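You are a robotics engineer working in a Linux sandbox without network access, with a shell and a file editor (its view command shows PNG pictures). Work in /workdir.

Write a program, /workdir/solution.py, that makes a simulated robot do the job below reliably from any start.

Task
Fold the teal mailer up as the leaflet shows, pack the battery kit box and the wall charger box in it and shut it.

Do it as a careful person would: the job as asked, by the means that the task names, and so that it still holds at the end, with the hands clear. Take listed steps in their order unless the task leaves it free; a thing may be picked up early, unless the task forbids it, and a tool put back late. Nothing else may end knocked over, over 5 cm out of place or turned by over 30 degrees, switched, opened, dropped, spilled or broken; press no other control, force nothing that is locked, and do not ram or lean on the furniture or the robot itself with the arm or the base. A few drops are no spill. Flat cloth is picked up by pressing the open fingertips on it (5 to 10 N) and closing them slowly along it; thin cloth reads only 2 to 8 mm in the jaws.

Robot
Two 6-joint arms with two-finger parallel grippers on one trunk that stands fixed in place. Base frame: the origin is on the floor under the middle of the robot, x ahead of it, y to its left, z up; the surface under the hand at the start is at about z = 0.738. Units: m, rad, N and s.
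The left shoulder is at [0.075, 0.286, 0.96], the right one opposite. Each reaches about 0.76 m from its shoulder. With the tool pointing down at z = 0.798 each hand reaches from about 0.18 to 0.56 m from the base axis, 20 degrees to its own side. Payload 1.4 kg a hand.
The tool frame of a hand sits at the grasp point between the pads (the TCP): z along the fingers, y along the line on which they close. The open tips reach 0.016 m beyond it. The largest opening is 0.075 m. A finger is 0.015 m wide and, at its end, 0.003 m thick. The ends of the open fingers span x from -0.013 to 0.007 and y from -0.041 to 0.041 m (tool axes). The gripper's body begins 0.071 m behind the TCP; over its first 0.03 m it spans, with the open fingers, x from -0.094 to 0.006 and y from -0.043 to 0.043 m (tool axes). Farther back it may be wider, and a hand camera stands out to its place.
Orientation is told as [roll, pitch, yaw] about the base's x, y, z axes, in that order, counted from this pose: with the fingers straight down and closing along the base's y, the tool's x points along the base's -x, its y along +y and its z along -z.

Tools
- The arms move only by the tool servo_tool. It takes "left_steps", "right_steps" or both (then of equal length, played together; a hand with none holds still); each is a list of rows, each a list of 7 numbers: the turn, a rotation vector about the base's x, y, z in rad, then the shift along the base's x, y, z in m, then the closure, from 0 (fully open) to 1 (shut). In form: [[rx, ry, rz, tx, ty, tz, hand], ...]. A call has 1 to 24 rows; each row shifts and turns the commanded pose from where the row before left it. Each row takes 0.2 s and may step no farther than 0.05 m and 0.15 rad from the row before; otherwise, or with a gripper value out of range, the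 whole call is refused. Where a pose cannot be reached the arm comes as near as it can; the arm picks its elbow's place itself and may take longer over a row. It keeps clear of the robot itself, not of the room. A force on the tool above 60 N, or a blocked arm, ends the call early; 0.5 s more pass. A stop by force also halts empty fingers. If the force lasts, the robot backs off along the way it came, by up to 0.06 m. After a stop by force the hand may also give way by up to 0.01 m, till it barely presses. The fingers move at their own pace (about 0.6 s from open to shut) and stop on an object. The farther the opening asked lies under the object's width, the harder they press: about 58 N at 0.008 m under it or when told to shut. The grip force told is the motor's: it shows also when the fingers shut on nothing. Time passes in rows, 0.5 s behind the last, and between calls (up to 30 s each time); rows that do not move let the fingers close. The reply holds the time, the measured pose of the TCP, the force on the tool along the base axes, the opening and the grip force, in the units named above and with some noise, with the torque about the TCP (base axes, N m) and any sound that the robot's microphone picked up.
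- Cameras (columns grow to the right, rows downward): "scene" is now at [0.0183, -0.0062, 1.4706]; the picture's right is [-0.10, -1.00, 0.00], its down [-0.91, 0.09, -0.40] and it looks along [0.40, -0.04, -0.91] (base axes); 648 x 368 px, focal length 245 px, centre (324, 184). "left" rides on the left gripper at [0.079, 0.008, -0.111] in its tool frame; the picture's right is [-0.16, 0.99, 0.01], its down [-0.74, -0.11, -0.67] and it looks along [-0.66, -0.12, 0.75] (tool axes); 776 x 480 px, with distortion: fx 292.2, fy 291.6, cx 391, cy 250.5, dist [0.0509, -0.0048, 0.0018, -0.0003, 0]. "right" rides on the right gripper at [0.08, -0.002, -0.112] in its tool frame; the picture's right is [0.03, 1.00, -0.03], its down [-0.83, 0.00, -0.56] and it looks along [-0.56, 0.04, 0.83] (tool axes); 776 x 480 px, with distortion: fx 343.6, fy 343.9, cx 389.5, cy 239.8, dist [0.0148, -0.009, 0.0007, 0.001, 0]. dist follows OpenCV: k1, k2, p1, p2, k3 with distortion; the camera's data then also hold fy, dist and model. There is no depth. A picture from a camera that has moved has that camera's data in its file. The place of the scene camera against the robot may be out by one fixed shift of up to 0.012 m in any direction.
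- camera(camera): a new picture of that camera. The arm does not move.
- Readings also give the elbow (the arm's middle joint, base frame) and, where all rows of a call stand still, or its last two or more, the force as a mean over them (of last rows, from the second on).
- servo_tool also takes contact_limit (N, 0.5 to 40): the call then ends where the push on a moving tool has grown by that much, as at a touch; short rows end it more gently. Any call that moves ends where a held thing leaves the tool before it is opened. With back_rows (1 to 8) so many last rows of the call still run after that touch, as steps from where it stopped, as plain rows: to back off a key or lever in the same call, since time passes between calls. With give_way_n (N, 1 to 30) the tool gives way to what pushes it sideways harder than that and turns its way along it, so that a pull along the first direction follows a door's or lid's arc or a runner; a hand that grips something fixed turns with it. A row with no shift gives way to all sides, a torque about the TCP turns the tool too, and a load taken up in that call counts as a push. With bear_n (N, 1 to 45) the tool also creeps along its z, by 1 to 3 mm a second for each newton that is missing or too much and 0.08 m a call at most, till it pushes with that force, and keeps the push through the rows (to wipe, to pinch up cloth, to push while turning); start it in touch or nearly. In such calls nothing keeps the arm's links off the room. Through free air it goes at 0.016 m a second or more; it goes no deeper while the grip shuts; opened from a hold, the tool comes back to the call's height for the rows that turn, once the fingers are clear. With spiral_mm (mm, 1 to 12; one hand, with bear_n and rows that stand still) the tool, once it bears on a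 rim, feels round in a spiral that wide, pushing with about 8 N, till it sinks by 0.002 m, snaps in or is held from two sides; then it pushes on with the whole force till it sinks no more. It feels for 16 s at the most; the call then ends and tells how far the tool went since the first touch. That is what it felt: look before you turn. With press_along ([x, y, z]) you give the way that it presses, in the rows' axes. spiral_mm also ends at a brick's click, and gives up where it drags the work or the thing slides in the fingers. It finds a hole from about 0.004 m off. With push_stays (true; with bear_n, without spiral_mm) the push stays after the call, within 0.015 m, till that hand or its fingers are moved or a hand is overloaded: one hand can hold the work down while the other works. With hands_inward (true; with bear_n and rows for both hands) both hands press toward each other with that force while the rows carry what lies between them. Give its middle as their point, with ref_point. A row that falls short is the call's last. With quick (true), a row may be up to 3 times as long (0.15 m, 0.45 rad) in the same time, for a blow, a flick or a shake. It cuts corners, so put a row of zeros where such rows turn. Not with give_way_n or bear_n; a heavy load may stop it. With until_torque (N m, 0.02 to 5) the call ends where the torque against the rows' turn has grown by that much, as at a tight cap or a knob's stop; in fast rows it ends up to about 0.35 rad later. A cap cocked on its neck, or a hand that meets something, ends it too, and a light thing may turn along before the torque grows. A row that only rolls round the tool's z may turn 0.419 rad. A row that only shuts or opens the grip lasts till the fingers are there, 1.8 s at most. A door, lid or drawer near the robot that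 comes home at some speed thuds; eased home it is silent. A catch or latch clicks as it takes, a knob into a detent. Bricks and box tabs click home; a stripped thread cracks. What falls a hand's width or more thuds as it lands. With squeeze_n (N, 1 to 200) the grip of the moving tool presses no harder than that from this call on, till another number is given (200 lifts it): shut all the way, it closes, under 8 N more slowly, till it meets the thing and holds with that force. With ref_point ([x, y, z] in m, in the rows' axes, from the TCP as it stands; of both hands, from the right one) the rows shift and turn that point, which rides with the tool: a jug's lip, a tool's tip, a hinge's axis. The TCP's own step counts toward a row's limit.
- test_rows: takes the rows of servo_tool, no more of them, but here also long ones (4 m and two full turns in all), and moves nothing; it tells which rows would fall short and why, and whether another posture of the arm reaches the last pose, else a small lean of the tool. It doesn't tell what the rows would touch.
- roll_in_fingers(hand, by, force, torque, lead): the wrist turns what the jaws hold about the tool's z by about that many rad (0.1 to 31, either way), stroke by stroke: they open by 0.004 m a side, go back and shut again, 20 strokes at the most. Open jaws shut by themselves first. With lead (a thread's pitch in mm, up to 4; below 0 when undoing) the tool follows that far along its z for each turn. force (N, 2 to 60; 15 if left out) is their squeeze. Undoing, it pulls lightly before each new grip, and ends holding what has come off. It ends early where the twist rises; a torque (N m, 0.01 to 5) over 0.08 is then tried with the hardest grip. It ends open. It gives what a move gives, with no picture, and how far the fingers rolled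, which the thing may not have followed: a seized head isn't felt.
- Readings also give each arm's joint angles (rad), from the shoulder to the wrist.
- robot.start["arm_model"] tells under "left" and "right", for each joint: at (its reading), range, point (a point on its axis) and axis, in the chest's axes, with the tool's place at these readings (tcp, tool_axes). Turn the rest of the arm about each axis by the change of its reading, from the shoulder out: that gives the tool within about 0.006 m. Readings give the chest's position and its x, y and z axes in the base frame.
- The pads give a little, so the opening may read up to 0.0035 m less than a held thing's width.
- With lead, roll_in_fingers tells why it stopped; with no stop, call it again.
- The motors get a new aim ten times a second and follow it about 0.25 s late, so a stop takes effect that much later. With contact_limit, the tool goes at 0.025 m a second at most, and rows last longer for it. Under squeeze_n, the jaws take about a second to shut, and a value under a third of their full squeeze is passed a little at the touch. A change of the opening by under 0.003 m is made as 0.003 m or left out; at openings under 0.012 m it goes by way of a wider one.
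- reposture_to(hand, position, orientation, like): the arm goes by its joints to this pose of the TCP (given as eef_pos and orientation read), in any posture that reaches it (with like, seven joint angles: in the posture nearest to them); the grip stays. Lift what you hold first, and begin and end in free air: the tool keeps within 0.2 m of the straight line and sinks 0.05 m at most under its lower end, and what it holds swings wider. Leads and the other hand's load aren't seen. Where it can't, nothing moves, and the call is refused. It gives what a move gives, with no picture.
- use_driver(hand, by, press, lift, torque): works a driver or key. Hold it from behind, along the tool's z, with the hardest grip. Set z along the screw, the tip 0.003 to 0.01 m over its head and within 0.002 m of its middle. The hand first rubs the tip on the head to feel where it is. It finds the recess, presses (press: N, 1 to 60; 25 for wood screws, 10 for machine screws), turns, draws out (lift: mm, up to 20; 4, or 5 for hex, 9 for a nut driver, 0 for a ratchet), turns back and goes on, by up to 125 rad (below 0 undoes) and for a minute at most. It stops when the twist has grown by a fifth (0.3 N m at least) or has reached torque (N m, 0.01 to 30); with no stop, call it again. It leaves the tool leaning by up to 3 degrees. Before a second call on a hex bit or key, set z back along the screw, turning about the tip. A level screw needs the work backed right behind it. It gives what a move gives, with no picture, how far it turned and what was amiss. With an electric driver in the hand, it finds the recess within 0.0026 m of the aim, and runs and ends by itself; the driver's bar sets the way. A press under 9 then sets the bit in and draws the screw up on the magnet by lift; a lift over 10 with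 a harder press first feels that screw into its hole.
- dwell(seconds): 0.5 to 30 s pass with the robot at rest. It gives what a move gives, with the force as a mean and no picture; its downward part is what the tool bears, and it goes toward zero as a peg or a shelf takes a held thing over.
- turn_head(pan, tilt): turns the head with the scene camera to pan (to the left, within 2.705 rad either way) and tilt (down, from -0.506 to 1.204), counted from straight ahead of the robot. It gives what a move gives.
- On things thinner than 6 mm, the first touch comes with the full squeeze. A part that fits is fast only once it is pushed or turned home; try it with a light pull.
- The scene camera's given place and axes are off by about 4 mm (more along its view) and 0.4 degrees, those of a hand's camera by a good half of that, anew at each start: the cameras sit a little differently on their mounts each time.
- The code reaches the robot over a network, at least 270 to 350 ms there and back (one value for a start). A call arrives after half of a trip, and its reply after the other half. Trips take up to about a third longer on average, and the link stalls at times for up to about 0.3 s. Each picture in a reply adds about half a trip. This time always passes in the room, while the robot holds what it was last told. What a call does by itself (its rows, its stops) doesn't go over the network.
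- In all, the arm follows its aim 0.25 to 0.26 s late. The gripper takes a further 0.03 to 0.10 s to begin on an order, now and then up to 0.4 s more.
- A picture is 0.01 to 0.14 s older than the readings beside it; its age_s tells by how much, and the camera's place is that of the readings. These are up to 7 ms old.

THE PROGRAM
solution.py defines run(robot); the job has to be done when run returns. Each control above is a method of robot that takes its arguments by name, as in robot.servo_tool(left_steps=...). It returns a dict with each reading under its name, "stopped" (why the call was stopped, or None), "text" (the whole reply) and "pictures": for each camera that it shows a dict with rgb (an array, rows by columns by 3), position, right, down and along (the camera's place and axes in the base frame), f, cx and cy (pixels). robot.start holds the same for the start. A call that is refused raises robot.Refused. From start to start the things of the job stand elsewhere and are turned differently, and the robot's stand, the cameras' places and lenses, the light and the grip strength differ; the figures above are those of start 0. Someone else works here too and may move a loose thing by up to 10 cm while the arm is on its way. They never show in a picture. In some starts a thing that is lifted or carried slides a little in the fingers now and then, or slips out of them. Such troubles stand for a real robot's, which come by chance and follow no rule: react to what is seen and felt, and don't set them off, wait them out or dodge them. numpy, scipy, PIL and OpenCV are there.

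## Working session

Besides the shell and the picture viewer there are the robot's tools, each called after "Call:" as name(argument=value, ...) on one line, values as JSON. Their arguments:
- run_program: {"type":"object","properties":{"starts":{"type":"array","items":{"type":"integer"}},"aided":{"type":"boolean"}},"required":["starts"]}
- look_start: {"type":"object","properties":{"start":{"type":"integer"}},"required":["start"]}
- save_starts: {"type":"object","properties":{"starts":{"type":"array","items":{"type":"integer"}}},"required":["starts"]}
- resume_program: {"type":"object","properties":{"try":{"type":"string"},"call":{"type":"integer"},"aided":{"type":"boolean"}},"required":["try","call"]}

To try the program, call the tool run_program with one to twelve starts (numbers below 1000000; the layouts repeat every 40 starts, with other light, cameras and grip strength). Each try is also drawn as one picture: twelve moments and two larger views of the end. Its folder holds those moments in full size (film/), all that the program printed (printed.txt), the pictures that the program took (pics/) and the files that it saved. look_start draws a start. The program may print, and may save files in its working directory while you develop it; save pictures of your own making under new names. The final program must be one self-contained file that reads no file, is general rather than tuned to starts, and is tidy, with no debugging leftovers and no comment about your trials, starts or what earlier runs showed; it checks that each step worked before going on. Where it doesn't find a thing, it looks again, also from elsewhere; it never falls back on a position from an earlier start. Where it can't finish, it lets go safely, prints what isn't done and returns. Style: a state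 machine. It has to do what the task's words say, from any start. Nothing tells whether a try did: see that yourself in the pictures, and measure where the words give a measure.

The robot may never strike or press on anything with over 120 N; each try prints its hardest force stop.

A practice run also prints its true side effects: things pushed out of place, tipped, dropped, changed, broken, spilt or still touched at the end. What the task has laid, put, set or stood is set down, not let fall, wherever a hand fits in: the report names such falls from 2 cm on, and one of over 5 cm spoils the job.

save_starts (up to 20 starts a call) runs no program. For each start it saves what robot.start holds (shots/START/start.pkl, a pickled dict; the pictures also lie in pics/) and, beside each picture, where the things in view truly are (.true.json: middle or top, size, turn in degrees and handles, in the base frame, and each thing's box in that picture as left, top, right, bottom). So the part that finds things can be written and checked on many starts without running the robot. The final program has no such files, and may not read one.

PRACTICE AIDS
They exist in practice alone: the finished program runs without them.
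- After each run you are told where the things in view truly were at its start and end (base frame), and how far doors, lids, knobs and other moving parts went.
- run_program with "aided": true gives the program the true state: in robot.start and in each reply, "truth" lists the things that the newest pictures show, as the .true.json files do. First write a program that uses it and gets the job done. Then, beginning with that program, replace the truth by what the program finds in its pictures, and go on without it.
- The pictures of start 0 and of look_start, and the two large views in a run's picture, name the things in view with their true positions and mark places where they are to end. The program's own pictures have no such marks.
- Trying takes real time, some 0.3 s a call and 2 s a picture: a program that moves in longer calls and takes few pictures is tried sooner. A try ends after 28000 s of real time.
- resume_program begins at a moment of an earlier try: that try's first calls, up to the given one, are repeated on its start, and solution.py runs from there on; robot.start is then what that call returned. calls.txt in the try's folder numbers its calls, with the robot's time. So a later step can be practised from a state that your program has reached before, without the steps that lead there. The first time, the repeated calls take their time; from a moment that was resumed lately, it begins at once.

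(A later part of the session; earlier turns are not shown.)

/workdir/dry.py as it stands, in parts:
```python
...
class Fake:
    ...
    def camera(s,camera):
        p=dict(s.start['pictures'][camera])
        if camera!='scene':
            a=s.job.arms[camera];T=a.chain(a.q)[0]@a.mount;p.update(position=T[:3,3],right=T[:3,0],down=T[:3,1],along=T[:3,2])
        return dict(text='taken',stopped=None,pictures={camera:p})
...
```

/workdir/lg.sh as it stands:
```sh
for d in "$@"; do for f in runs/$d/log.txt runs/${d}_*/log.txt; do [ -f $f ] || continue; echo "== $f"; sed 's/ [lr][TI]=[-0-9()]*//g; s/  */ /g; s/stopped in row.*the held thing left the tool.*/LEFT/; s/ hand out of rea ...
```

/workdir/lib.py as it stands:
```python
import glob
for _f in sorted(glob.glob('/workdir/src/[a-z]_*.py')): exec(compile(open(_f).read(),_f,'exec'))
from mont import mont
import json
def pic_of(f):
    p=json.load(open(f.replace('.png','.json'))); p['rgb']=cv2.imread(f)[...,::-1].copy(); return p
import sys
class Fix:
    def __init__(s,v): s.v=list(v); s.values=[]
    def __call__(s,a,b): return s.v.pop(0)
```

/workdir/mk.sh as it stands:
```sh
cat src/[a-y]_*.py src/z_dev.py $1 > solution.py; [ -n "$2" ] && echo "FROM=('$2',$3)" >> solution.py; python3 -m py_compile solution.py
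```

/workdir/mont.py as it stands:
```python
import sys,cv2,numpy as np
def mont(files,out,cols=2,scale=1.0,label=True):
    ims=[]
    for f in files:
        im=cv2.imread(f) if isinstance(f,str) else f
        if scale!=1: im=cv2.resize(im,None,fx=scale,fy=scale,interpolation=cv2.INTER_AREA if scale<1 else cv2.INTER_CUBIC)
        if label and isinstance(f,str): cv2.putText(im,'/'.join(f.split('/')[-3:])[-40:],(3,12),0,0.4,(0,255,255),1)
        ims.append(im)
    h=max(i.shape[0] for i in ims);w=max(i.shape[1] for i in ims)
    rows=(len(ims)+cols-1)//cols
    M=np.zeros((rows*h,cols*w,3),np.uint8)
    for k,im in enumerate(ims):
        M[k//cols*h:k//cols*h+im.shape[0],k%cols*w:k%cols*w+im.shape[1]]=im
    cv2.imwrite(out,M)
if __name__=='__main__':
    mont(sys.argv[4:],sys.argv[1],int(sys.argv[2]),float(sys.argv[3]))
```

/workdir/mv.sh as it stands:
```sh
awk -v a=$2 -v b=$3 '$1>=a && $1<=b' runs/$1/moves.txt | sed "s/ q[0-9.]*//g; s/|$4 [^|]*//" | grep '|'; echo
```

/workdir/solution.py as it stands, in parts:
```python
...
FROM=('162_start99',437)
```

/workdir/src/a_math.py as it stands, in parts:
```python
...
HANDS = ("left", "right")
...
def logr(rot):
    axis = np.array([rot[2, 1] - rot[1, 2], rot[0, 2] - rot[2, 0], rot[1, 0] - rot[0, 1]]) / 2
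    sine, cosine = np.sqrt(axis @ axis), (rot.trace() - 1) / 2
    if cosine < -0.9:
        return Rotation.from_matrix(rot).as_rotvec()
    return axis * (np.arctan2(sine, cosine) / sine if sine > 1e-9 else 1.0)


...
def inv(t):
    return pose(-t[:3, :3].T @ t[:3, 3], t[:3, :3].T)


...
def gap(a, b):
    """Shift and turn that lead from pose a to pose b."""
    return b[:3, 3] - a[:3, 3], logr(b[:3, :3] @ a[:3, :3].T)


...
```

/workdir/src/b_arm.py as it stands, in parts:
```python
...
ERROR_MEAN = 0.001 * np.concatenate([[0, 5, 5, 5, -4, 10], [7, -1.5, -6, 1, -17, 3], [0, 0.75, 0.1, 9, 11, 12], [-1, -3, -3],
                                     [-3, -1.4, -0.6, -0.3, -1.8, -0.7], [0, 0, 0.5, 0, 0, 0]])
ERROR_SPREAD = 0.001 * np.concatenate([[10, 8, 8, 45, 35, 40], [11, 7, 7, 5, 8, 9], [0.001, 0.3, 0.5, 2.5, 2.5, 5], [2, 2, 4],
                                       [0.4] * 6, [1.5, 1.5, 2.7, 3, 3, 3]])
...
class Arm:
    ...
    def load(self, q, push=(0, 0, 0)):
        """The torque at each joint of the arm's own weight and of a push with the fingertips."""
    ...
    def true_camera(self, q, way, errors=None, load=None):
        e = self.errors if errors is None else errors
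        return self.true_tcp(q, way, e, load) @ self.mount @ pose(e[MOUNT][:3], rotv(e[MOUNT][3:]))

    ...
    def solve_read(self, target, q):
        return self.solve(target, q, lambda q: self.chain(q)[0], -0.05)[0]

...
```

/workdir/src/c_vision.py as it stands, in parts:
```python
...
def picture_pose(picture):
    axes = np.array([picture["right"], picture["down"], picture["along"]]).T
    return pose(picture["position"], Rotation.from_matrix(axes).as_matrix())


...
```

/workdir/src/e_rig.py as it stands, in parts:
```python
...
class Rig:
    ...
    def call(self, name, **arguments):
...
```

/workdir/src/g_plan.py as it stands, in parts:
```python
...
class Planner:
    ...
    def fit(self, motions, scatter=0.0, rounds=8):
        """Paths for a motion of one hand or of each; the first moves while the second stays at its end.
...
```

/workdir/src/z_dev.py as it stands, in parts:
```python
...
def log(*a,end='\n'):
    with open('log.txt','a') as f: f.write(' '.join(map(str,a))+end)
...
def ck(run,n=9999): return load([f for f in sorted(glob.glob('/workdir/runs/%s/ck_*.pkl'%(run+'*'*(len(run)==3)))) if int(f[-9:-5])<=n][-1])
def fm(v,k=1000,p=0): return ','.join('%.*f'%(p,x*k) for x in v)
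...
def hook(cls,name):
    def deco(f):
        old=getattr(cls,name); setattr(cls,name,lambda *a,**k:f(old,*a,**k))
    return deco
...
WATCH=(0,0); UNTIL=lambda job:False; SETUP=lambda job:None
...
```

```bash
cd /workdir && cat runs/177*/log.txt; sh lg.sh 162_start99 | tail -22; sh mv.sh 162_start99 437 454 x; grep -n "^def crease_front" -A22 src/h_folds.py; grep -n "^def hold_side" -A8 src/h_folds.py
```

```text
resumed /workdir/runs/162_start84/ck_0499_.pkl
49.9:50.5/8.2 49.9:50.5/7.8c 49.9:50.5/8.3c 49.9:50.5/8.1c 49.9:50.5/8.0c 49.9:50.5/7.8c 49.9:50.5/7.9c 49.9:50.5/7.9c 49.9:50.5/7.9c 49.9:50.5/8.2c 49.9:50.5/7.8c 49.9:50.5/8.3c 45.2:44.5/2.1 44.5:44.1/4.4 43.1:43.3/8.4 43.1:43.3/8.2c 43.1:43.3/8.6c 43.1:43.3/8.2c 43.1:43.3/8.6c 43.1:43.3/8.8c 43.1:43.3/8.2c 43.1:43.3/8.2c 43.1:43.3/8.2c 43.1:43.3/8.8c END clear 593 real 138 cpu 5
338 PLAN drag l[50,4,74]
 [344] LEFT > 0.90 @381,101/0.5
355 PLAN raise_back r[203,135,3,19,66,182,121,20,1,69] l[5,0,60,25,-22] > 0.95 @385,100/1.7 B=44
367 PLAN drag r[48,9,72]
 [372] LEFT > 0.89 @434,74/0.4
384 PLAN crease_back r[187,117,24,29,68,9,2,71,134,83,-12,-14,45]M3@2 l[0,200,86,35] 14s > 0.94 B=81 lid=9
404 PLAN crease_back r[186,121,14,17,67,18,9,69,134,82,-6,-7,27] l[0,200,91,35] > 0.93 @438,78/0.4 B=58 rW=39
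418 PLAN crease_back r[186,120,12,18,66,18,12,62,134,82,-9,-9,29] l[0,201,87,36] > 0.94 B=84 rW=44
437 PLAN crease_front l[-35,90,20,-23,-20] r[0,200,85,35] > 0.94 @476,71/-9.5 F=47
454 PLAN drag l[45,15,62] > 0.94 @438,71/0.3
468 PLAN crease_front l[-35,90,20,-23,-20] r[0,200,85,35] > 0.94 @473,65/-8.3 F=49
485 PLAN drag l[45,15,62] > 0.95 @434,69/-0.9
498 PLAN crease_front l[-35,90,20,-23,-20] r[0,200,85,35] > 0.94 @474,60/-10.2 F=50
514 PLAN drag l[45,15,62] > 0.94 @431,69/-0.2
527 PLAN crease_front l[-35,90,20,-23,-20] r[0,200,85,35] > 0.94 @463,63/-8.1 F=52
543 PLAN drag l[45,15,62] > 0.94 @431,69/-0.7
556 PLAN crease_front l[-35,90,20,-23,-20] r[0,200,85,35] > 0.94 @465,61/-9.1 F=54
572 PLAN drag l[45,15,62] > 0.94 @429,69/-0.6
585 PLAN crease_front l[-35,90,20,-23,-20] r[0,200,85,35] > 0.93 @460,63/-8.0 F=55
601 PLAN drag l[45,15,62] > 0.94 @432,68/-0.6
Not done: crease front did not work, so the mailer is not folded, packed and shut.
END done 619 real 1529 cpu 168
441 |r -9,-202,-4 e-9.0,-1.6,-9.3 F-1,2,26 p0,0,-28 w75.0
443 |l -51,-32,46 e5.1,3.0,-2.9 F-6,3,-1 p5,0,-2 w0.0 |r -5,-205,-4 e-5.4,-5.1,-9.7 F2,1,25 p-3,-0,-28 w75.0
444 |l -41,-31,39 e1.3,4.1,-4.1 F-6,2,2 p5,-0,-3 w0.0 |r -5,-207,-4 e-4.5,-6.9,-9.7 F2,1,26 p-2,0,-28 w75.0
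445 |l -36,-29,24 e-4.9,6.1,-8.6 F-6,1,3 p4,0,-5 w0.0 |r -4,-208,-4 e-3.9,-8.4,-9.8 F2,1,25 p-2,-0,-28 w75.0
446 |l -34,-29,15 e-7.2,6.4,-11.8 F-5,1,3 p3,0,-5 w0.0 |r -4,-208,-4 e-4.1,-8.4,-9.8 F2,2,25 p-1,-0,-28 w75.0
447 |l -98,-39,82 e3.8,-3.5,1.3 F-0,0,-2 p0,0,0 w0.0 |r -4,-209,-4 e-4.4,-9.3,-9.6 F-0,1,27 p0,0,-28 w75.0
448 |r 2,-202,40 e2.3,-2.3,-0.8 F-1,-0,-2 p0,0,0 w75.0

233:def crease_front(m, pick, hand, goal=150):
234-    y, heading, tilt = pick(-35, 12), pick(90, 30), pick(20, 20)
235-    knots = (45, -120, y, heading, tilt, pick(-23, 20)), (150, -114, y, heading, tilt, pick(-20, 15))
236-    return push_over(m, "front", "front", knots, goal, 0.28, hand, (-35, 0), firm=95)
237-
238-
239-def stand_front(m, pick, hand):
240-    spot = -118, pick(-20, 30), pick(90, 30), pick(20, 20), pick(-22, 20)
241-    return push_over(m, "front", "front", [(0, *spot)], 95, 0.08, hand, (-35, 0), rest=87)
242-
243-
244-def raise_back(m, pick, hand):
245-    knots = ((20, pick(203, 20), pick(134, 5), pick(3, 30), pick(22, 25), pick(62, 12)),
246-             (80, pick(182, 10), pick(116, 12), pick(10, 30), pick(8, 25), pick(68, 15)))
247-    return push_over(m, "back", hand + " wing", knots, 100, 0.35, hand, (0, 60),
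248-                     {"lid": lambda a: 6, hand + " wing": lambda a: 6})
249-
250-
251-def crease_back(m, pick, hand, goal=150):
252-    """Push on the wing at first, where there is room, and in the end on the wall itself, so that the lid stays straight."""
253-    first = pick(186, 6), pick(120, 6)
254-    knots = ((44, *first, pick(12, 30), pick(18, 25), pick(66, 12)), (85, *first, pick(18, 30), pick(12, 25), pick(62, 20)),
255-             (128, pick(132, 2), pick(82, 4), pick(15, 40), pick(0, 25), pick(40, 25)))
94:def hold_side(m, pick, hand):
95-    return hold_down(m, hand, hand + " inner", pick(0, 15), pick(200, 10), (pick(85, 30), pick(35, 12), 0), WIDE, 28)
96-
97-
98-def hold_corner(diagonal, m, pick, hand):
99-    """Set the fingertips on the table in the corner between an ear and a side wall; two opposite corners cage the blank."""
100-    heading, tilt = pick(30, 110), pick(5, 22)
101-
102-    def stop(room, height=0.0, **changes):
```

```bash
cd /workdir && head -5 runs/162_start99/log.txt | cut -c1-200; grep '^cal' runs/162_start99/log.txt; sh mv.sh 162_start99 100 437 x | grep "p0,0,-28\|p0,0,-18" | awk -F'|' 'NF==2'; cat exp/w2.py; grep -n "^def hold_down" -A16 src/h_folds.py; cat > exp/w2.py <<'EOF'
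MOST=1; STEP=False; WATCH=(440,447,'right','scene'); UNTIL=lambda job: job.rig.robot.n>FROM[1]+5
EOF
sh mk.sh exp/w2.py 162_start99 437
```

```text
  box b 530,-96 -7 
  box w 452,-174 1 
cal [0.6 0.3 0.3 0.3 0.4 0.2 0.2 0.2] [1.9 0.9 1.5 3.5 0.2 0.3 1.2 0.4]
  box w 311,-340 -59 was 320,-340 -60
86 PLAN drag l[62,-10]D3@9 r[139,-17]R16@13  6s
cal [0.6 0.3 0.3 0.3 0.4 0.2 0.2 0.2] [1.9 0.9 1.5 3.5 0.2 0.3 1.2 0.4]
cal [1.  0.5 0.6 0.3 0.3 0.4 0.4 0.4 0.3 0.3 0.6 0.4 0.3 0.3 0.5 0.2] [1.9 0.5 1.3 3.3 0.5 0.5 1.3 0.6 1.1 0.8 1.8 2.7 0.4 0.5 1.5 0.4]
166 |l 105,71,3 e-3.6,1.2,0.2 F-0,-1,31 p0,0,-28 w0.0
213 |l -16,34,5 e-4.9,-0.5,0.7 F-0,1,25 p0,0,-18 w0.0
250 |l -15,34,5 e-4.1,-0.7,0.7 F1,0,22 p0,0,-18 w0.0
281 |l 101,42,1 e-4.8,4.4,-0.2 F-1,1,31 p0,0,-28 w0.0
300 |l 102,50,2 e-4.3,3.8,-0.0 F0,-0,32 p0,0,-28 w0.0
318 |r 1,3,-2 e-4.1,2.6,-5.6 F1,1,20 p0,0,-18 w0.0
358 |l 4,4,4 e-0.7,4.2,-0.1 F-2,1,22 p0,0,-18 w0.0
388 |l -6,198,2 e-5.9,-2.2,-2.8 F-2,-0,31 p0,0,-28 w75.0
408 |l -5,198,2 e-5.4,-2.0,-2.8 F-1,0,31 p0,0,-28 w74.8
422 |l -6,198,2 e-6.0,-2.9,-2.3 F-1,-1,32 p0,0,-28 w74.8
MOST=1; WATCH=(576,620,'left'); UNTIL=lambda job: job.rig.robot.n>FROM[1]+5
66:def hold_down(m, hand, panel, x, y, turn, opening=0.0, force=18.0):
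67-    """Press a panel onto the table; a base that is tipped up is led down."""
68-    def stop(now):
69-        tips = tips_at(m, hand, now.point(panel, x, SIDE[hand] * y), *turn)
70-        return Stop(against(now, panel, 1, tips, opening), opening, mailer=now, touch=(panel, "table"), speed=0.05)
71-
72-    tilts = [m.tilt] if panel == "back" else np.linspace(0, m.tilt, int(1.8 + m.tilt / 15))[::-1]
73-    down = [stop(m.lying(tilt)) for tilt in tilts]
74-    return [down[0].shifted(0.035 * EZ), *down, replace(down[-1], force=-force * EZ)]
75-
76-
77-def hold_back(m, pick, hand, aside=(60, 40)):
78-    return hold_down(m.tipped(m.angles["back"]), hand, "back", pick(106, 8), pick(*aside),
79-                     (pick(90, 40), pick(-15, 35), pick(5, 25)), force=28)
80-
81-
82-def hold_back_middle(m, pick, hand):
```

Call:
resume_program(try="162_start99", call=437, aided=true)

```text
start 99: the program ran to its end; ended at 1006 s after 21 calls; force stops 0; side effects: none; picture: runs/178_start99/film.png
truly, at the start (base frame, m): teal mailer middle [0.287, 0.159, 0.75], turned -110.0 degrees; battery kit box middle [0.519, -0.09, 0.758], turned -6.0 degrees; teal mailer inside top [0.29, 0.158, 0.752], turned -110.0 degrees; wall charger box middle [0.439, -0.169, 0.763], turned 2.0 degrees; lens ring middle [0.363, -0.462, 0.764], turned -115.0 degrees; lens ring middle [0.382, -0.422, 0.764], turned -115.0 degrees; teal mailer back wall middle [0.381, 0.124, 0.75], turned to 0.0 degrees (shut 90.0, open 0.0); teal mailer left back ear middle [0.427, 0.251, 0.75], turned to 0.0 degrees (shut 90.0, open 0.0); camera module middle [0.405, -0.372, 0.766], turned -115.0 degrees; teal mailer left outer wall middle [0.337, 0.293, 0.75], turned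 to 0.0 degrees (shut 90.0, open 0.0); loudspeaker middle [0.41, -0.488, 0.765], turned -115.0 degrees; sim reader middle [0.432, -0.443, 0.765], turned -115.0 degrees; teal mailer left wall top middle [0.35, 0.329, 0.75], turned to 0.0 degrees (shut 90.0, open 0.0); camera module middle [0.424, -0.331, 0.766], turned -115.0 degrees; vibration motor middle [0.453, -0.396, 0.766], turned -115.0 degrees; teal mailer front wall middle [0.192, 0.194, 0.751], turned to 0.0 degrees (shut 90.0, open 0.0)
truly, at the end (base frame, m): teal mailer middle [0.463, 0.077, 0.751], turned -99.0 degrees; battery kit box middle [0.263, -0.452, 0.758], turned 60.0 degrees; teal mailer inside top [0.467, 0.076, 0.752], turned -99.0 degrees; wall charger box middle [0.301, -0.334, 0.764], turned -59.0 degrees; teal mailer right lid wing middle [0.502, -0.047, 0.885], turned to 43.9 degrees (shut 90.0, open 0.0); teal mailer tuck flap middle [0.537, 0.065, 0.979], turned to -0.0 degrees (shut 90.0, open 0.0); teal mailer left lid wing middle [0.557, 0.186, 0.885], turned to 0.1 degrees (shut 90.0, open 0.0); teal mailer lid middle [0.538, 0.065, 0.884], turned to 9.3 degrees (shut 90.0, open 0.0); teal mailer left front ear middle [0.396, 0.224, 0.775], turned to -0.0 degrees (shut 90.0, open 0.0); teal mailer right back ear middle [0.512, -0.068, 0.783], turned to -0.7 degrees (shut 90.0, open 0.0); teal mailer right front ear middle [0.358, -0.042, 0.779], turned to 13.1 degrees (shut 90.0, open 0.0); teal mailer left back ear middle [0.555, 0.199, 0.783], turned to -0.7 degrees (shut 90.0, open 0.0); teal mailer left outer wall middle [0.485, 0.218, 0.751], turned to 0.5 degrees (shut 90.0, open 0.0); teal mailer left wall top middle [0.491, 0.255, 0.751], turned to -0.2 degrees (shut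 90.0, open 0.0); teal mailer front wall middle [0.374, 0.091, 0.775], turned to 46.3 degrees (shut 90.0, open 0.0); teal mailer right outer wall middle [0.44, -0.064, 0.75], turned to -0.0 degrees (shut 90.0, open 0.0)
truly, parts that move: teal mailer back wall turns from 90 (shut) to 0 (open) degrees: 0 at the start, 0 to 141.4 on the way, 81.3 at the end; teal mailer left back ear turns from 90 (shut) to 0 (open) degrees: 0 at the start, -6.8 to 1.4 on the way, -0.7 at the end; teal mailer left outer wall turns from 90 (shut) to 0 (open) degrees: 0 at the start, 0 to 2.2 on the way, 0.5 at the end; teal mailer left wall top turns from 90 (shut) to 0 (open) degrees: 0 at the start, -0.4 to 0.8 on the way, -0.2 at the end; teal mailer front wall turns from 90 (shut) to 0 (open) degrees: 0 at the start, 0 to 86.3 on the way, 46.3 at the end; teal mailer left inner wall turns from 90 (shut) to 0 (open) degrees: 0 at the start, 0 to 0.8 on the way, 0.4 at the end; teal mailer left front ear turns from 90 (shut) to 0 (open) degrees: -0 at the start, -0 to -0 on the way, -0 at the end; teal mailer left lid wing turns from 90 (shut) to 0 (open) degrees: 0 at the start, 0 to 0.1 on the way, 0.1 at the end
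```

```bash
cd /workdir && sh lg.sh 178; cat runs/178*/moves.txt | cut -c1-150; ls runs/178*/pics/*.png | tail -18
```

```text
== runs/178_start99/log.txt

resumed /workdir/runs/162_start99/ck_0437_.pkl
437 PLAN crease_front l[-35,90,20,-23,-20] r[0,200,85,35]
 443 true @490,82,751/0
 447 true @522,68,752/-7 F=82 > 0.94 @475,73/-9.5 F=47
END clear 458 real 49 cpu 3
441 |r -9,-202,-4 e-8.7,-1.9,-9.1 F-1,2,26 p0,0,-28 w74.8 q2.05
445 |l -51,-32,47 e5.7,3.2,-2.5 F-6,2,-0 p5,0,-2 w0.0 q2.17 |r -5,-205,-4 e-5.1,-5.4,-9.7 F1,1,26 p-3,-0,-28 w75.0 q2.05
448 |l -42,-30,37 e0.1,4.9,-5.4 F-5,1,0 p5,-0,-3 w0.0 q2.13 |r -4,-207,-4 e-4.3,-6.9,-9.7 F3,2,26 p-2,0,-28 w75.0 q2.05
449 |l -35,-28,23 e-4.4,6.6,-9.2 F-6,2,3 p4,0,-5 w0.0 q2.09 |r -4,-208,-5 e-3.9,-8.5,-9.9 F2,2,25 p-2,-0,-28 w75.0 q2.05
450 |l -34,-28,15 e-7.3,7.0,-11.5 F-6,1,3 p3,0,-5 w0.0 q2.08 |r -4,-208,-5 e-4.1,-8.6,-10.0 F1,1,25 p-1,-0,-28 w75.0 q2.05
451 |l -98,-38,82 e3.5,-3.4,0.9 F0,0,-2 p0,0,0 w0.0 q2.27 |r -4,-209,-4 e-4.2,-9.3,-9.8 F-0,1,27 p0,0,-28 w75.0 q2.05
452 |r 2,-202,39 e1.9,-2.5,-0.9 F-0,-0,-0 p0,0,0 w75.0 q2.01
runs/178_start99/pics/490_scene.png
runs/178_start99/pics/493_scene.png
runs/178_start99/pics/495_right.png
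runs/178_start99/pics/496_scene.png
runs/178_start99/pics/499_right.png
runs/178_start99/pics/500_scene.png
runs/178_start99/pics/509_left.png
runs/178_start99/pics/510_right.png
runs/178_start99/pics/511_scene.png
```

```bash
cd /workdir && python3 mont.py tmp/a.png 2 0.8 runs/178_start99/pics/{495_right,496_scene,499_right,500_scene}.png; sed -n 1,85p src/b_arm.py; sed -n 122,200p src/b_arm.py
```

```text
# ---------------------------------------------------------------- arms

JOINTS = [0, 1, 3, 4, 5, 6]
TOOL_DOWN = np.diag([-1.0, 1.0, -1.0])
TIP = pose([0, 0, 0.016])
WIDE = 75.0
EASY = np.array([0.16, 0.16, 0.43, 0.16, 0.3, 0.16])
STIFFNESS = np.array([80.0, 80, 80, 10, 10, 10])

# An arm's errors: joint zeros, base pose, sag under load, link lengths, play, camera mount.
ZERO, BASE, SAG, LENGTH, PLAY, MOUNT = (slice(0, 6), slice(6, 12), slice(12, 18), slice(18, 21),
                                        slice(21, 27), slice(27, 33))
ERROR_MEAN = 0.001 * np.concatenate([[0, 5, 5, 5, -4, 10], [7, -1.5, -6, 1, -17, 3], [0, 0.75, 0.1, 9, 11, 12], [-1, -3, -3],
                                     [-3, -1.4, -0.6, -0.3, -1.8, -0.7], [0, 0, 0.5, 0, 0, 0]])
ERROR_SPREAD = 0.001 * np.concatenate([[10, 8, 8, 45, 35, 40], [11, 7, 7, 5, 8, 9], [0.001, 0.3, 0.5, 2.5, 2.5, 5], [2, 2, 4],
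                                       [0.4] * 6, [1.5, 1.5, 2.7, 3, 3, 3]])


def finger_balls():
    """Balls (x, y, z, radius) that fill one shut finger, in the fingertip's frame."""
    balls = []
    for depth in (1, 4, 7, 11, 16, 22, 29, 37, 46, 56, 67, 78):
        thick = np.interp(depth, [0, 20, 50, 70], [2, 7.5, 21, 29])
        back = np.interp(depth, [0, 51, 62, 70], [-7, -50, -68, -92])
        radius = min(thick / 2, 6)
        for x in np.linspace(6 - radius, back + radius, 3 + depth // 12):
            balls += [(x, y, -depth, radius) for y in {radius, thick - radius}]
    return np.array(balls) * MM


FINGER = finger_balls()
PALM = np.array([(x, y, -97, 11) for x in np.linspace(-83, -5, 5) for y in np.linspace(-37, 37, 5)]
                + [(-44, 0, z, 30) for z in range(-125, -190, -15)] + [(-80, 0, -114, 17)]) * MM
DECK = np.array([[-0.2, -0.45, 0.795], [0.15, 0.45, 0.855]])
SHOULDER = {hand: np.array([0.06, 0.3 * side]) for hand, side in SIDE.items()}
POSTS = np.array([(*spot, z, 0.06) for spot in SHOULDER.values() for z in (0.87, 0.92, 0.97)]
                 + [(0, 0, z, 0.05) for z in np.arange(0.9, 1.5, 0.05)])


def fingers(opening):
    finger = FINGER + [0, opening / 2 * MM, 0, 0]
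    return np.vstack([finger, finger * [1, -1, 1, 1]])


def carry(t, balls):
    return np.c_[apply(t, balls[:, :3]), balls[:, 3]]


def ball_gap(a, b):
    return (cdist(a[:, :3], b[:, :3]) - a[:, 3:] - b[:, 3]).min()


def block_gap(balls, low, high):
    outside = np.maximum(low - balls[:, :3], balls[:, :3] - high)
    return (np.linalg.norm(np.maximum(outside, 0), axis=1) + np.minimum(outside.max(1), 0) - balls[:, 3]).min()


def deck_gap(balls):
    """How far an arm is from the robot's trunk, from the wrist on."""
    return min(block_gap(balls[:-14], *DECK), ball_gap(balls[:-14:2], POSTS))


def read_pose(reply, hand):
    turn = Rotation.from_euler("xyz", reply[hand + "_orientation"]).as_matrix()
    return pose(reply[hand + "_eef_pos"], turn @ TOOL_DOWN)


class Arm:
    """Kinematics of one arm, what is known of its errors, and how its soft joints trail their aim."""

    def __init__(self, start, hand):
        model = start["arm_model"][hand]
        self.hand = hand
        chest = np.round(start["chest position"], 3)
        self.q0 = np.array(model["at"])[JOINTS]
        self.points = np.array(model["point"])[JOINTS] + chest
        self.axes = unit(np.array(model["axis"])[JOINTS])
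        self.low, self.high = np.array(model["range"])[JOINTS].T
        self.tcp0 = pose(model["tcp"] + chest, Rotation.from_matrix(np.array(model["tool_axes"]).T).as_matrix())
        self.mount = inv(read_pose(start, hand)) @ picture_pose(start["pictures"][hand])
        self.errors = ERROR_MEAN.copy()
        self.sightings = []
        self.q = self.q0.copy()
        self.goal_q = self.q0.copy()
        return pose(shift, rot) @ self.tcp0, points, axes

    def jacobian(self, q):
        tcp, points, axes = self.chain(q)
        return tcp, np.vstack([cross(axes, tcp[:3, 3] - points).T, axes.T])

    def load(self, q, push=(0, 0, 0)):
        """The torque at each joint of the arm's own weight and of a push with the fingertips."""
        tcp, p, axes = self.chain(q)
        mass = np.array([0, 1.5, 1.0, 0.45, 0.4, 0.75])
        centre = np.array([p[0], (p[1] + p[2]) / 2, (p[2] + p[3]) / 2, p[4], p[5], apply(tcp, [-0.035, 0, -0.09])])
        moment = np.cumsum((mass[:, None] * centre)[::-1], 0)[::-1] - np.cumsum(mass[::-1])[::-1, None] * p
        weight = 9.81 * (moment[:, 0] * axes[:, 1] - moment[:, 1] * axes[:, 0])
        return weight - cross(axes, apply(tcp @ TIP, self.push_at) - p) @ push

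    def true_tcp(self, q, way, errors=None, load=None):
        e = self.errors if errors is None else errors
        load = self.load(q, self.push) if load is None else load
        tcp, p, _ = self.chain(q + e[ZERO] + e[SAG] * load + e[PLAY] * way)
        tcp[:3, 3] += e[LENGTH] @ (p[[2, 3, 5]] - p[[1, 2, 3]]) - self.points[0]
        return pose(self.points[0] + e[BASE][:3], rotv(e[BASE][3:])) @ tcp

    def true_camera(self, q, way, errors=None, load=None):
        e = self.errors if errors is None else errors
        return self.true_tcp(q, way, e, load) @ self.mount @ pose(e[MOUNT][:3], rotv(e[MOUNT][3:]))

    @property
    def tip(self):
        return self.true_tcp(self.q, self.way) @ TIP

    @property
    def goal(self):
        return self.true_tcp(self.goal_q, self.way) @ TIP

    def hand_balls(self, opening):
        """Balls that fill the gripper and its camera, in the fingertips' frame."""
        case = self.mount[:3, 3] - TIP[:3, 3] - 0.011 * self.mount[:3, 2]
        stalk = np.linspace([*case, 0.006], [-0.02, 0, case[2], 0.006], 9)
        return np.vstack([fingers(opening), PALM, stalk, [(*case, 0.017)]])

    def balls(self, q, opening, push=None, at=(0, 0, 0)):
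        """Balls that fill the arm; with a push, where the robot takes its aim for that to lie."""
        tcp, p, axes = self.chain(q + (self.errors[ZERO] if push is None else self.lead(q, push, at)))
        wrist = unit(p[4] - p[5] + 0.0353 * tcp[:3, 2])
        links = [(*(p[4] + u * wrist), 0.032) for u in (0.012, 0.036)]
        links += [(*(p[3] + u * axes[3]), 0.034) for u in (-0.012, 0.012)] + [(*(p[3] + p[4]) / 2, 0.03)]
        along = unit(p[3] - p[2])
        elbow = p[2] + 0.022 * along + 0.042 * cross(along, axes[2])
        links = np.vstack([links, np.linspace([*elbow, 0.075], [*p[3], 0.025], 9)[:-1],
                           np.linspace([*p[1], 0.045], [*p[2], 0.045], 6)])
        true = self.true_tcp(q, self.way) if push is None else tcp
        return np.vstack([carry(true @ TIP, self.hand_balls(opening)), carry(true @ inv(tcp), links)])

    def solve(self, target, q, forward=None, margin=0.05):
        """Joint angles near q that bring the fingertips to the target, and by how much they miss it."""
        forward = forward or (lambda q: self.true_tcp(q, self.way) @ TIP)
        last = np.inf
        for k in range(25):
            shift, turn = gap(forward(q), target)
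            miss = np.r_[shift, 0.2 * turn]
            if miss @ miss < 1e-9 or (k > 5 and abs(miss @ miss - last) < 0.02 * last):
                break
            last = miss @ miss
            jac = self.jacobian(q)[1] * np.r_[1, 1, 1, 0.2, 0.2, 0.2][:, None]
            step = jac.T @ np.linalg.solve(jac @ jac.T + 2e-5 * np.eye(6), miss)
            q = np.clip(q + step * min(1, 0.4 / np.abs(step).max()), self.low + margin, self.high - margin)
        return q, np.sqrt(miss @ miss)

    def ideal_joints(self, target):
        """The joint angles of a faultless arm without stops for a pose of the fingertips, and how far it falls short."""
        q, p, axes = self.q0.copy(), self.points, self.axes
        centre = p[5] + axes[5] * ((p[4] - p[5]) @ axes[5])
        upper, fore, short = np.linalg.norm([p[2] - p[1], p[3] - p[2], centre - p[3]], axis=1)
        moved = target @ inv(self.tcp0 @ TIP)
        turns = [turn_about(axes[0], centre - p[0], apply(moved, centre) - p[0])]
        back = rotv(-turns[0] * axes[0])
        wrist, rot = p[0] + back @ (apply(moved, centre) - p[0]), back @ moved[:3, :3]
        along = rot @ self.tcp0[:3, 2]
        span = wrist - short * unit(along - (along @ axes[1]) * axes[1]) - p[1]
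```

View /workdir/tmp/a.png

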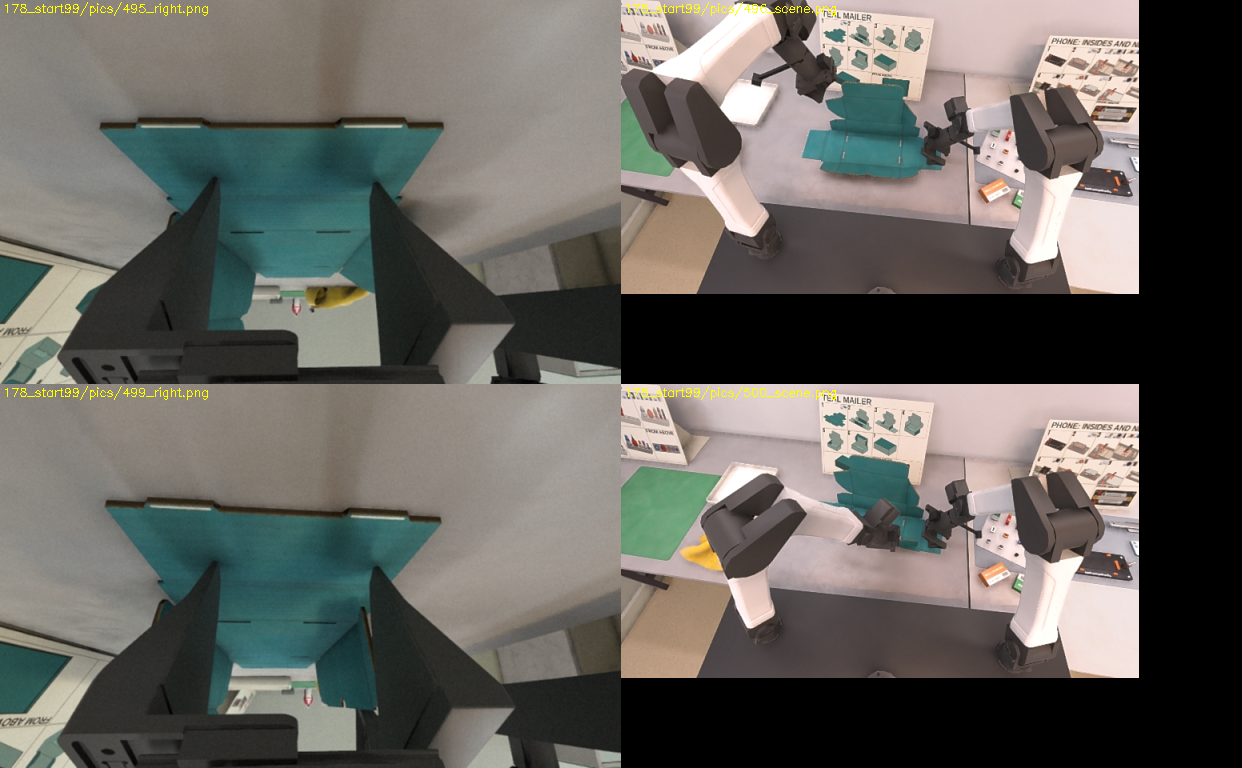

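```bash
cd /workdir && sed -n 244,272p src/b_arm.py; grep -h '^cal' runs/16[12]_*/log.txt | awk '{print}' | python3 -c "
import sys,re
for l in sys.stdin:
    print([max(map(float,x.split())) for x in re.findall(r'\[([^]]*)\]',l)],end=' ')
"; cat > tmp/x.py <<'EOF'
from lib import *
j=ck('162_start99',437)
np.set_printoptions(precision=1,suppress=True,linewidth=220)
for h in HANDS:
    a=j.arms[h]
    print(h,'z',(a.errors-ERROR_MEAN)/ERROR_SPREAD)
    print(a.errors*1000)
a=j.arms['right']
for s in a.sightings:
    q,way,seen=s[0],s[1],s[-2] if s[-2].shape==(4,4) else s[2]
    sh,t=gap(a.true_camera(q,way,None,a.load(q)),seen)
    print(np.round(q,2),way,sh*1000,t*1000)
EOF
python3 - < tmp/x.py
```

```text
        for j in np.flatnonzero(np.abs(self.way) > 0.99):
            gain = self.lag_cov[j] @ terms[j]
            gain /= terms[j] @ gain + 0.004 ** 2
            self.lag[j] += gain * np.clip(self.aim_q[j] - self.q[j] - terms[j] @ self.lag[j], -0.03, 0.03)
            self.lag_cov[j] -= np.outer(gain, terms[j] @ self.lag_cov[j])
            self.lag_cov[j, 0, 0] += 0.0005 ** 2

    def calibrate(self, camera, cov):
        """Fit the arm's errors to the poses of its camera that this picture and the earlier ones gave."""
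        whiten = np.linalg.inv(np.linalg.cholesky(cov + np.diag(np.repeat([0.0007, 0.0018], 3) ** 2)))
        self.sightings.append((self.q, self.way, self.load(self.q), camera, whiten))

        def misfit(errors):
            out = []
            for q, way, load, seen, whiten in self.sightings:
                d = inv(seen) @ self.true_camera(q, way, errors, load)
                out.append(whiten @ np.r_[d[:3, 3], logr(d[:3, :3])])
            return np.array(out)

        for usual in (1e4, 1e4, 1, 0.3, 0.3, 0.3):
            now = misfit(self.errors)
            trust = np.repeat(2 / np.sqrt(1 + (now ** 2).mean(1) / usual), 6)
            slopes = [(misfit(self.errors + 1e-3 * step) - now).ravel() / 1e-3 for step in np.diag(ERROR_SPREAD)]
            rows = np.vstack([np.array(slopes).T * trust[:, None], np.eye(len(ERROR_MEAN))])
            wanted = np.r_[-now.ravel() * trust, (ERROR_MEAN - self.errors) / ERROR_SPREAD]
            self.errors = self.errors + ERROR_SPREAD * np.linalg.lstsq(rows, wanted, rcond=None)[0]
        return np.sqrt((misfit(self.errors) ** 2).mean(1))

[0.5, 0.4] [0.5, 2.1] [0.6, 2.4] [0.5, 0.8] [0.6, 1.0] [1.0, 0.4] [1.1, 0.6] [0.4, 0.7] [0.7, 0.7] [0.4, 3.0] [0.5, 3.1] [0.5, 1.3] [0.8, 1.7] [0.7, 1.5] [0.9, 1.8] [0.7, 0.4] [0.8, 0.5] [0.4, 1.7] [0.6, 1.7] [0.6, 0.6] [0.6, 0.5] [0.5, 0.6] [0.4, 0.5] [0.3, 0.4] [0.5, 0.4] [0.6, 0.6] [0.5, 0.4] [0.6, 3.5] [1.0, 3.3] left z [ 0.9 -0.7  0.4 -0.8  0.7 -0.1  0.3 -0.2 -1.  -0.6  0.2 -0.8  0.   0.2  0.1  0.1  0.  -0.1 -0.7 -0.2  0.  -0.4  0.7 -0.5 -0.   0.1  0.5 -0.2  0.2  0.8 -0.1  0.1  0.2]
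[  8.6  -0.6   8.  -29.1  21.6   4.8  10.4  -3.1 -13.3  -1.9 -15.4  -4.    0.    0.8   0.1   9.3  11.1  11.5  -2.4  -3.4  -2.8  -3.2  -1.1  -0.8  -0.3  -1.8  -0.5  -0.4   0.3   2.7  -0.2   0.4   0.5]
right z [ 0.6 -0.3 -2.6  1.8  0.5 -1.   2.1 -0.2 -2.3 -0.6 -0.   0.5 -0.   0.8 -0.6  1.4  0.1  0.1 -0.3 -0.8 -0.2  1.2  0.  -0.2  0.7  0.1  0.3 -0.5  0.3 -1.1  0.2 -0.6 -0.3]
[  6.2   2.9 -16.2  88.1  14.6 -30.4  30.3  -3.1 -22.4  -2.1 -17.4   7.9  -0.    1.   -0.2  12.6  11.2  12.4  -1.6  -4.5  -3.7  -2.5  -1.4  -0.7  -0.   -1.8  -0.6  -0.8   0.5  -2.4   0.6  -1.7  -1. ]
[0.9 1.  0.5 1.4 1.6 0.2] [ 1.  1. -1.  1.  1.  1.] [-1.1  0.2 -0.1] [-3.1  8.8  0.9]
[ 0.7  0.4  1.8  0.8  1.3 -0.2] [-1. -1.  1. -1. -1. -1.] [ 0.2 -0.4  0.3] [ 1.4 -1.2 -0. ]
[ 0.6  0.7  1.2  0.9  1.5 -1.1] [-1.  1. -1.  1.  1. -1.] [2.1 0.4 1.3] [-0.7 -1.9 -0.5]
[0.7 1.1 0.5 1.1 1.4 0.6] [ 1.  1. -1.  1. -1.  1.] [-4.9 -2.4 -3.6] [-0.4  2.5  0.2]
[ 1.1  1.1  0.6  0.9  1.7 -0.6] [ 1.  1. -1. -1.  1. -1.] [-0.9 -0.1  0.8] [-1.4  0.8 -2.5]
[1.1 1.1 0.6 1.2 1.6 0.3] [ 1. -1.  1.  1. -1.  1.] [-1.  -0.3 -0. ] [ 0.3 -0.2 -2.7]
[0.8 0.8 1.1 1.1 1.7 1.2] [-1. -1.  1. -1.  1.  1.] [ 2.1 -0.  -0.1] [-2.5 -1.1 -0.7]
[ 0.4  0.2  1.9  0.9  1.4 -1. ] [-1. -1.  1. -1. -1. -1.] [ 0.4  0.5 -0.2] [-1.   3.   0.9]
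[0.9 0.9 0.5 1.3 1.6 0.2] [ 1.  1. -1.  1.  1.  1.] [-1.9  0.6 -1.4] [-0.   0.8 -1. ]
[ 0.7  0.4  1.8  0.8  1.3 -0.2] [-1. -1.  1. -1. -1. -1.] [-0.1  0.2 -0.2] [ 2.  -3.9 -0.5]
[ 0.6  0.7  1.2  0.9  1.5 -1.1] [-1.  1. -1.  1.  1. -1.] [ 2.8 -0.2  1.2] [ 1.9 -3.6  0.8]
[0.7 1.1 0.6 1.  1.4 0.6] [ 1.  1. -1.  1. -1.  1.] [-5.3 -0.7 -1.9] [-2.7 -0.3 -4.8]
[ 1.1  1.1  0.5  0.9  1.7 -0.6] [ 1.  1. -1. -1.  1. -1.] [-0.9  0.6  0.4] [-0.8 -1.8 -1.6]
[1.1 1.1 0.6 1.2 1.6 0.3] [ 1. -1.  1.  1. -1.  1.] [ 0.3  0.4 -0.7] [-0.5 -0.6  0.8]
[0.8 0.8 1.1 1.1 1.7 1.2] [-1. -1.  1. -1.  1.  1.] [ 1.8  0.4 -0. ] [-4.4 -3.4  3. ]
[ 0.4  0.2  1.9  0.9  1.4 -1. ] [-1. -1.  1. -1. -1. -1.] [-0.4  0.5 -0.7] [-0.2 -0.7  0.5]
```

```bash
cd /workdir && grep -n "^SURVEY" -A16 src/h_folds.py; cat > tmp/x.py <<'EOF'
from lib import *
import glob
np.set_printoptions(precision=1,suppress=True,linewidth=220)
for d in sorted(glob.glob('runs/16[12]_*')):
    j=ck(d[5:],300)
    a=j.arms['right']; fit=a.fit
    s=''
    for k in np.flatnonzero(fit>1.25)[:4]:
        q,way,load,seen,wh=a.sightings[k]
        dd=inv(seen)@a.true_camera(q,way,None,load)
        s+=' | #%d %.1f q2=%.2f %s %s'%(k,fit[k],q[2],fm(dd[:3,3]),fm(logr(dd[:3,:3])))
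    z=(a.errors-ERROR_MEAN)/ERROR_SPREAD
    print(d[5:],'minq2 %.2f %.2f'%tuple(min(s[0][2] for s in j.arms[h].sightings) for h in HANDS),'z',z[[2,6,8]],s)
EOF
python3 - < tmp/x.py; grep -n "def solve_read" -A4 src/b_arm.py
```

```text
56:SURVEY = ((0.39, 0.06, 0.19, 40, 0), (0.32, 0.21, 0.10, 55, 15), (0.51, 0.21, 0.11, 100, -10), (0.49, 0.06, 0.13, 10, 20),
57-          (0.41, -0.04, 0.10, 95, -20), (0.32, -0.01, 0.10, 45, 0), (0.38, 0.10, 0.09, -20, 0), (0.38, 0.35, 0.15, 80, 0))
58-
59-
60-def survey(m, x, y, z, heading, roll, pick, hand):
61-    """One of the poses, spread over the working space, from which the hand's camera sees much of the flat blank."""
62-    point = x, np.clip(m.place[1, 3], -0.15, 0.15) + SIDE[hand] * pick(y, 0.04), m.place[2, 3] + z
63-    return [Stop(pose(point, attitude(-SIDE[hand] * pick(heading, 20), pick(8, 35), -SIDE[hand] * pick(roll, 15))), mailer=m)]
64-
65-
66-def hold_down(m, hand, panel, x, y, turn, opening=0.0, force=18.0):
67-    """Press a panel onto the table; a base that is tipped up is led down."""
68-    def stop(now):
69-        tips = tips_at(m, hand, now.point(panel, x, SIDE[hand] * y), *turn)
70-        return Stop(against(now, panel, 1, tips, opening), opening, mailer=now, touch=(panel, "table"), speed=0.05)
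71-
72-    tilts = [m.tilt] if panel == "back" else np.linspace(0, m.tilt, int(1.8 + m.tilt / 15))[::-1]
161_start32 minq2 1.25 0.51 z [-1.2  0.2  0.3] 
161_start34 minq2 1.33 0.45 z [ 2.  -1.3  1.6]  | #0 2.0 q2=0.45 1,-0,-4 -4,-5,1 | #2 1.3 q2=1.07 -3,-1,1 1,3,1 | #3 2.1 q2=0.54 -0,0,-5 -5,-5,0 | #11 2.4 q2=0.56 -0,0,-5 -3,-6,1
161_start38 minq2 1.11 0.46 z [-0.1 -0.7  0.6] 
161_start54 minq2 1.17 0.47 z [-0.3 -0.5  0.6] 
161_start80 minq2 1.12 0.49 z [-0.4  0.1 -0.1] 
161_start81 minq2 1.20 0.47 z [ 0.1 -1.  -0.2]  | #0 1.4 q2=0.53 1,-2,-2 -6,-4,-2 | #3 3.1 q2=0.49 1,-0,-5 -8,-8,2 | #11 2.1 q2=0.54 -1,1,-3 -4,-2,3
161_start90 minq2 1.15 0.48 z [ 0.2  1.2 -1.2]  | #3 1.3 q2=0.57 0,4,0 2,-3,-1 | #11 1.7 q2=0.55 -1,3,1 -2,-0,-2
161_start98 minq2 1.19 0.49 z [-0.6  0.6 -1. ]  | #0 1.8 q2=0.49 -1,1,0 -7,-3,-1 | #3 1.8 q2=0.55 0,2,0 -4,7,2
162_start102 minq2 1.16 0.49 z [-0.4 -0.8  1. ] 
162_start82 minq2 1.08 0.52 z [-1.   0.4  0.2]  | #3 1.7 q2=0.53 0,2,2 -1,-0,-2
162_start83 minq2 1.02 0.55 z [-0.3 -0.5  0.4] 
162_start84 minq2 1.10 0.52 z [-0.2 -0.4 -0.1] 
162_start85 minq2 1.20 0.49 z [-1.  -0.5  0.5] 
162_start86 minq2 1.15 0.49 z [ 0.5 -1.3  0.1] 
162_start87 minq2 1.28 0.50 z [-0.5  0.4  0.1] 
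162_start88 minq2 1.24 0.47 z [ 0.1 -0.4  1.3] 
162_start89 minq2 1.22 0.50 z [-0.6  0.3 -0. ] 
162_start99 minq2 1.19 0.50 z [-2.6  2.1 -2.3]  | #0 1.9 q2=0.50 -1,1,0 -8,-3,-3 | #2 1.3 q2=1.22 2,-1,1 -1,1,1 | #3 3.3 q2=0.52 2,6,2 -2,0,-1 | #6 1.3 q2=1.14 -1,-1,-2 2,2,1
220:    def solve_read(self, target, q):
221-        return self.solve(target, q, lambda q: self.chain(q)[0], -0.05)[0]
222-
223-    def lag_terms(self, q):
224-        load = self.load(q)
```

```bash
cd /workdir && cat > exp/c1.py <<'EOF'
MOST=1; UNTIL=lambda job: job.state!='survey'
@hook(Rig,'look')
def _(old,s,name):
    if name=='scene': return old(s,name)
    a=s.arms[name]; q0=a.q.copy(); p=s.robot.camera(camera=name)['pictures'][name]
    q1=a.solve_read(picture_pose(p)@inv(a.mount),a.q)
    s.call('dwell',seconds=1); q2=a.q.copy()
    v=old(s,name)
    log(name[0],'age',p.get('age_s'),fm(q0-a.q),'|',fm(q1-a.q),'|',fm(q2-a.q))
    return v
EOF
sh mk.sh exp/c1.py
```

```text
(no output)
```

Call:
run_program(starts=[99], aided=true)

```text
start 99: the program ran to its end; ended at 124 s after 71 calls; force stops 0; side effects: none; picture: runs/179_start99/film.png
truly, at the start (base frame, m): teal mailer middle [0.287, 0.159, 0.75], turned -110.0 degrees; battery kit box middle [0.519, -0.09, 0.758], turned -6.0 degrees; teal mailer inside top [0.29, 0.158, 0.752], turned -110.0 degrees; wall charger box middle [0.439, -0.169, 0.763], turned 2.0 degrees; lens ring middle [0.363, -0.462, 0.764], turned -115.0 degrees; lens ring middle [0.382, -0.422, 0.764], turned -115.0 degrees; teal mailer back wall middle [0.381, 0.124, 0.75], turned to 0.0 degrees (shut 90.0, open 0.0); teal mailer left back ear middle [0.427, 0.251, 0.75], turned to 0.0 degrees (shut 90.0, open 0.0); camera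 module middle [0.405, -0.372, 0.766], turned -115.0 degrees; teal mailer left outer wall middle [0.337, 0.293, 0.75], turned to 0.0 degrees (shut 90.0, open 0.0); loudspeaker middle [0.41, -0.488, 0.765], turned -115.0 degrees; sim reader middle [0.432, -0.443, 0.765], turned -115.0 degrees; teal mailer left wall top middle [0.35, 0.329, 0.75], turned to 0.0 degrees (shut 90.0, open 0.0); camera module middle [0.424, -0.331, 0.766], turned -115.0 degrees; vibration motor middle [0.453, -0.396, 0.766], turned -115.0 degrees; teal mailer front wall middle [0.192, 0.194, 0.751], turned to 0.0 degrees (shut 90.0, open 0.0)
truly, at the end (base frame, m): teal mailer middle [0.287, 0.159, 0.75], turned -110.0 degrees; battery kit box middle [0.519, -0.09, 0.758], turned -6.0 degrees; teal mailer inside top [0.29, 0.158, 0.752], turned -110.0 degrees; wall charger box middle [0.439, -0.169, 0.763], turned 2.0 degrees; lens ring middle [0.363, -0.462, 0.764], turned -115.0 degrees; lens ring middle [0.382, -0.422, 0.764], turned -115.0 degrees; yellow cloth middle [0.33, 0.622, 0.767], its own corners [[0.413, 0.639, 0.755], [0.365, 0.575, 0.751], [0.245, 0.597, 0.75], [0.285, 0.733, 0.752]], 29% lying open; loudspeaker middle [0.41, -0.488, 0.765], turned -115.0 degrees; sim reader middle [0.432, -0.443, 0.765], turned -115.0 degrees; camera module middle [0.405, -0.372, 0.766], turned -115.0 degrees; teal mailer left inner wall middle [0.363, 0.363, 0.75], turned to 0.0 degrees (shut 90.0, open 0.0); teal mailer left front ear middle [0.24, 0.32, 0.75], turned to -0.0 degrees (shut 90.0, open 0.0); vibration motor middle [0.453, -0.396, 0.766], turned -115.0 degrees; parts carrier middle [0.451, -0.43, 0.757], turned -115.0 degrees; charging coil middle [0.47, -0.532, 0.763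], turned -115.0 degrees; teal mailer left wall top middle [0.35, 0.329, 0.75], turned to 0.0 degrees (shut 90.0, open 0.0)
truly, parts that move: teal mailer back wall turns from 90 (shut) to 0 (open) degrees: 0 at the start, 0 to 0 on the way, 0 at the end; teal mailer left back ear turns from 90 (shut) to 0 (open) degrees: 0 at the start, 0 to 0 on the way, 0 at the end; teal mailer left outer wall turns from 90 (shut) to 0 (open) degrees: 0 at the start, 0 to 0 on the way, 0 at the end; teal mailer left wall top turns from 90 (shut) to 0 (open) degrees: 0 at the start, 0 to 0 on the way, 0 at the end; teal mailer front wall turns from 90 (shut) to 0 (open) degrees: 0 at the start, 0 to 0 on the way, 0 at the end; teal mailer left inner wall turns from 90 (shut) to 0 (open) degrees: 0 at the start, 0 to 0 on the way, 0 at the end; teal mailer left front ear turns from 90 (shut) to 0 (open) degrees: -0 at the start, -0 to -0 on the way, -0 at the end; teal mailer left lid wing turns from 90 (shut) to 0 (open) degrees: 0 at the start, 0 to 0 on the way, 0 at the end
```

```bash
cd /workdir && cat runs/179*/log.txt
```

```text
  box b 530,-96 -7 
  box w 452,-174 1 
l age 0.048 -0,1,-1,-1,0,0 | -0,0,-0,0,-0,-0 | -0,-0,-0,-2,-0,-0
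l age 0.028 -1,1,-0,-0,1,4 | 0,-0,-0,0,-0,1 | -1,0,-0,-1,0,1
l age 0.022 -0,1,-1,0,-2,2 | 0,0,-0,0,0,0 | 0,1,-2,1,-1,0
l age 0.034 -1,-1,3,-2,-0,-3 | 0,-0,0,-0,0,-0 | -1,-1,2,-2,0,0
l age 0.046 -2,0,0,-1,-3,1 | -0,0,-0,0,-0,0 | -2,0,0,-2,-2,-1
l age 0.019 -0,2,-0,-2,1,-3 | -0,0,-0,0,0,-0 | -1,-0,0,-1,-0,1
l age 0.028 -0,-2,2,-0,1,-1 | 0,0,-0,0,-0,-0 | -0,-1,1,-0,1,1
l age 0.025 -1,0,-1,-1,-1,3 | 0,0,-0,-0,0,0 | -1,1,-2,1,-1,0
r age 0.052 -1,-4,5,-3,-0,-1 | 0,0,-0,0,0,-0 | -1,-5,8,-4,-0,-1
r age 0.052 -1,1,-0,3,1,1 | -0,0,-0,0,0,0 | -1,1,-0,0,-0,-1
r age 0.03 -1,2,-3,4,-1,3 | -0,0,-0,-0,-0,0 | -1,2,-3,3,-0,-1
r age 0.025 -1,-4,9,-7,-1,-4 | -0,1,-2,1,0,-1 | -1,-4,9,-5,-1,-2
r age 0.04 -1,4,-8,10,-3,3 | -0,1,-2,1,-0,0 | -1,3,-8,6,-2,-2
r age 0.03 -2,3,-2,-3,0,-5 | -0,6,-8,1,1,-0 | -1,-2,4,-2,-2,-1
r age 0.035 1,-3,4,-2,-0,-3 | 0,0,-0,0,0,-0 | 1,-2,4,-2,0,-0
r age 0.041 3,2,-2,2,3,2 | -0,0,0,-0,0,0 | -1,1,-2,2,1,-1
cal [0.5 0.3 0.3 0.3 0.3 0.2 0.2 0.3] [2.2 0.6 1.3 3.8 0.3 0.3 0.7 0.4]
END clear 71 real 102 cpu 6
```

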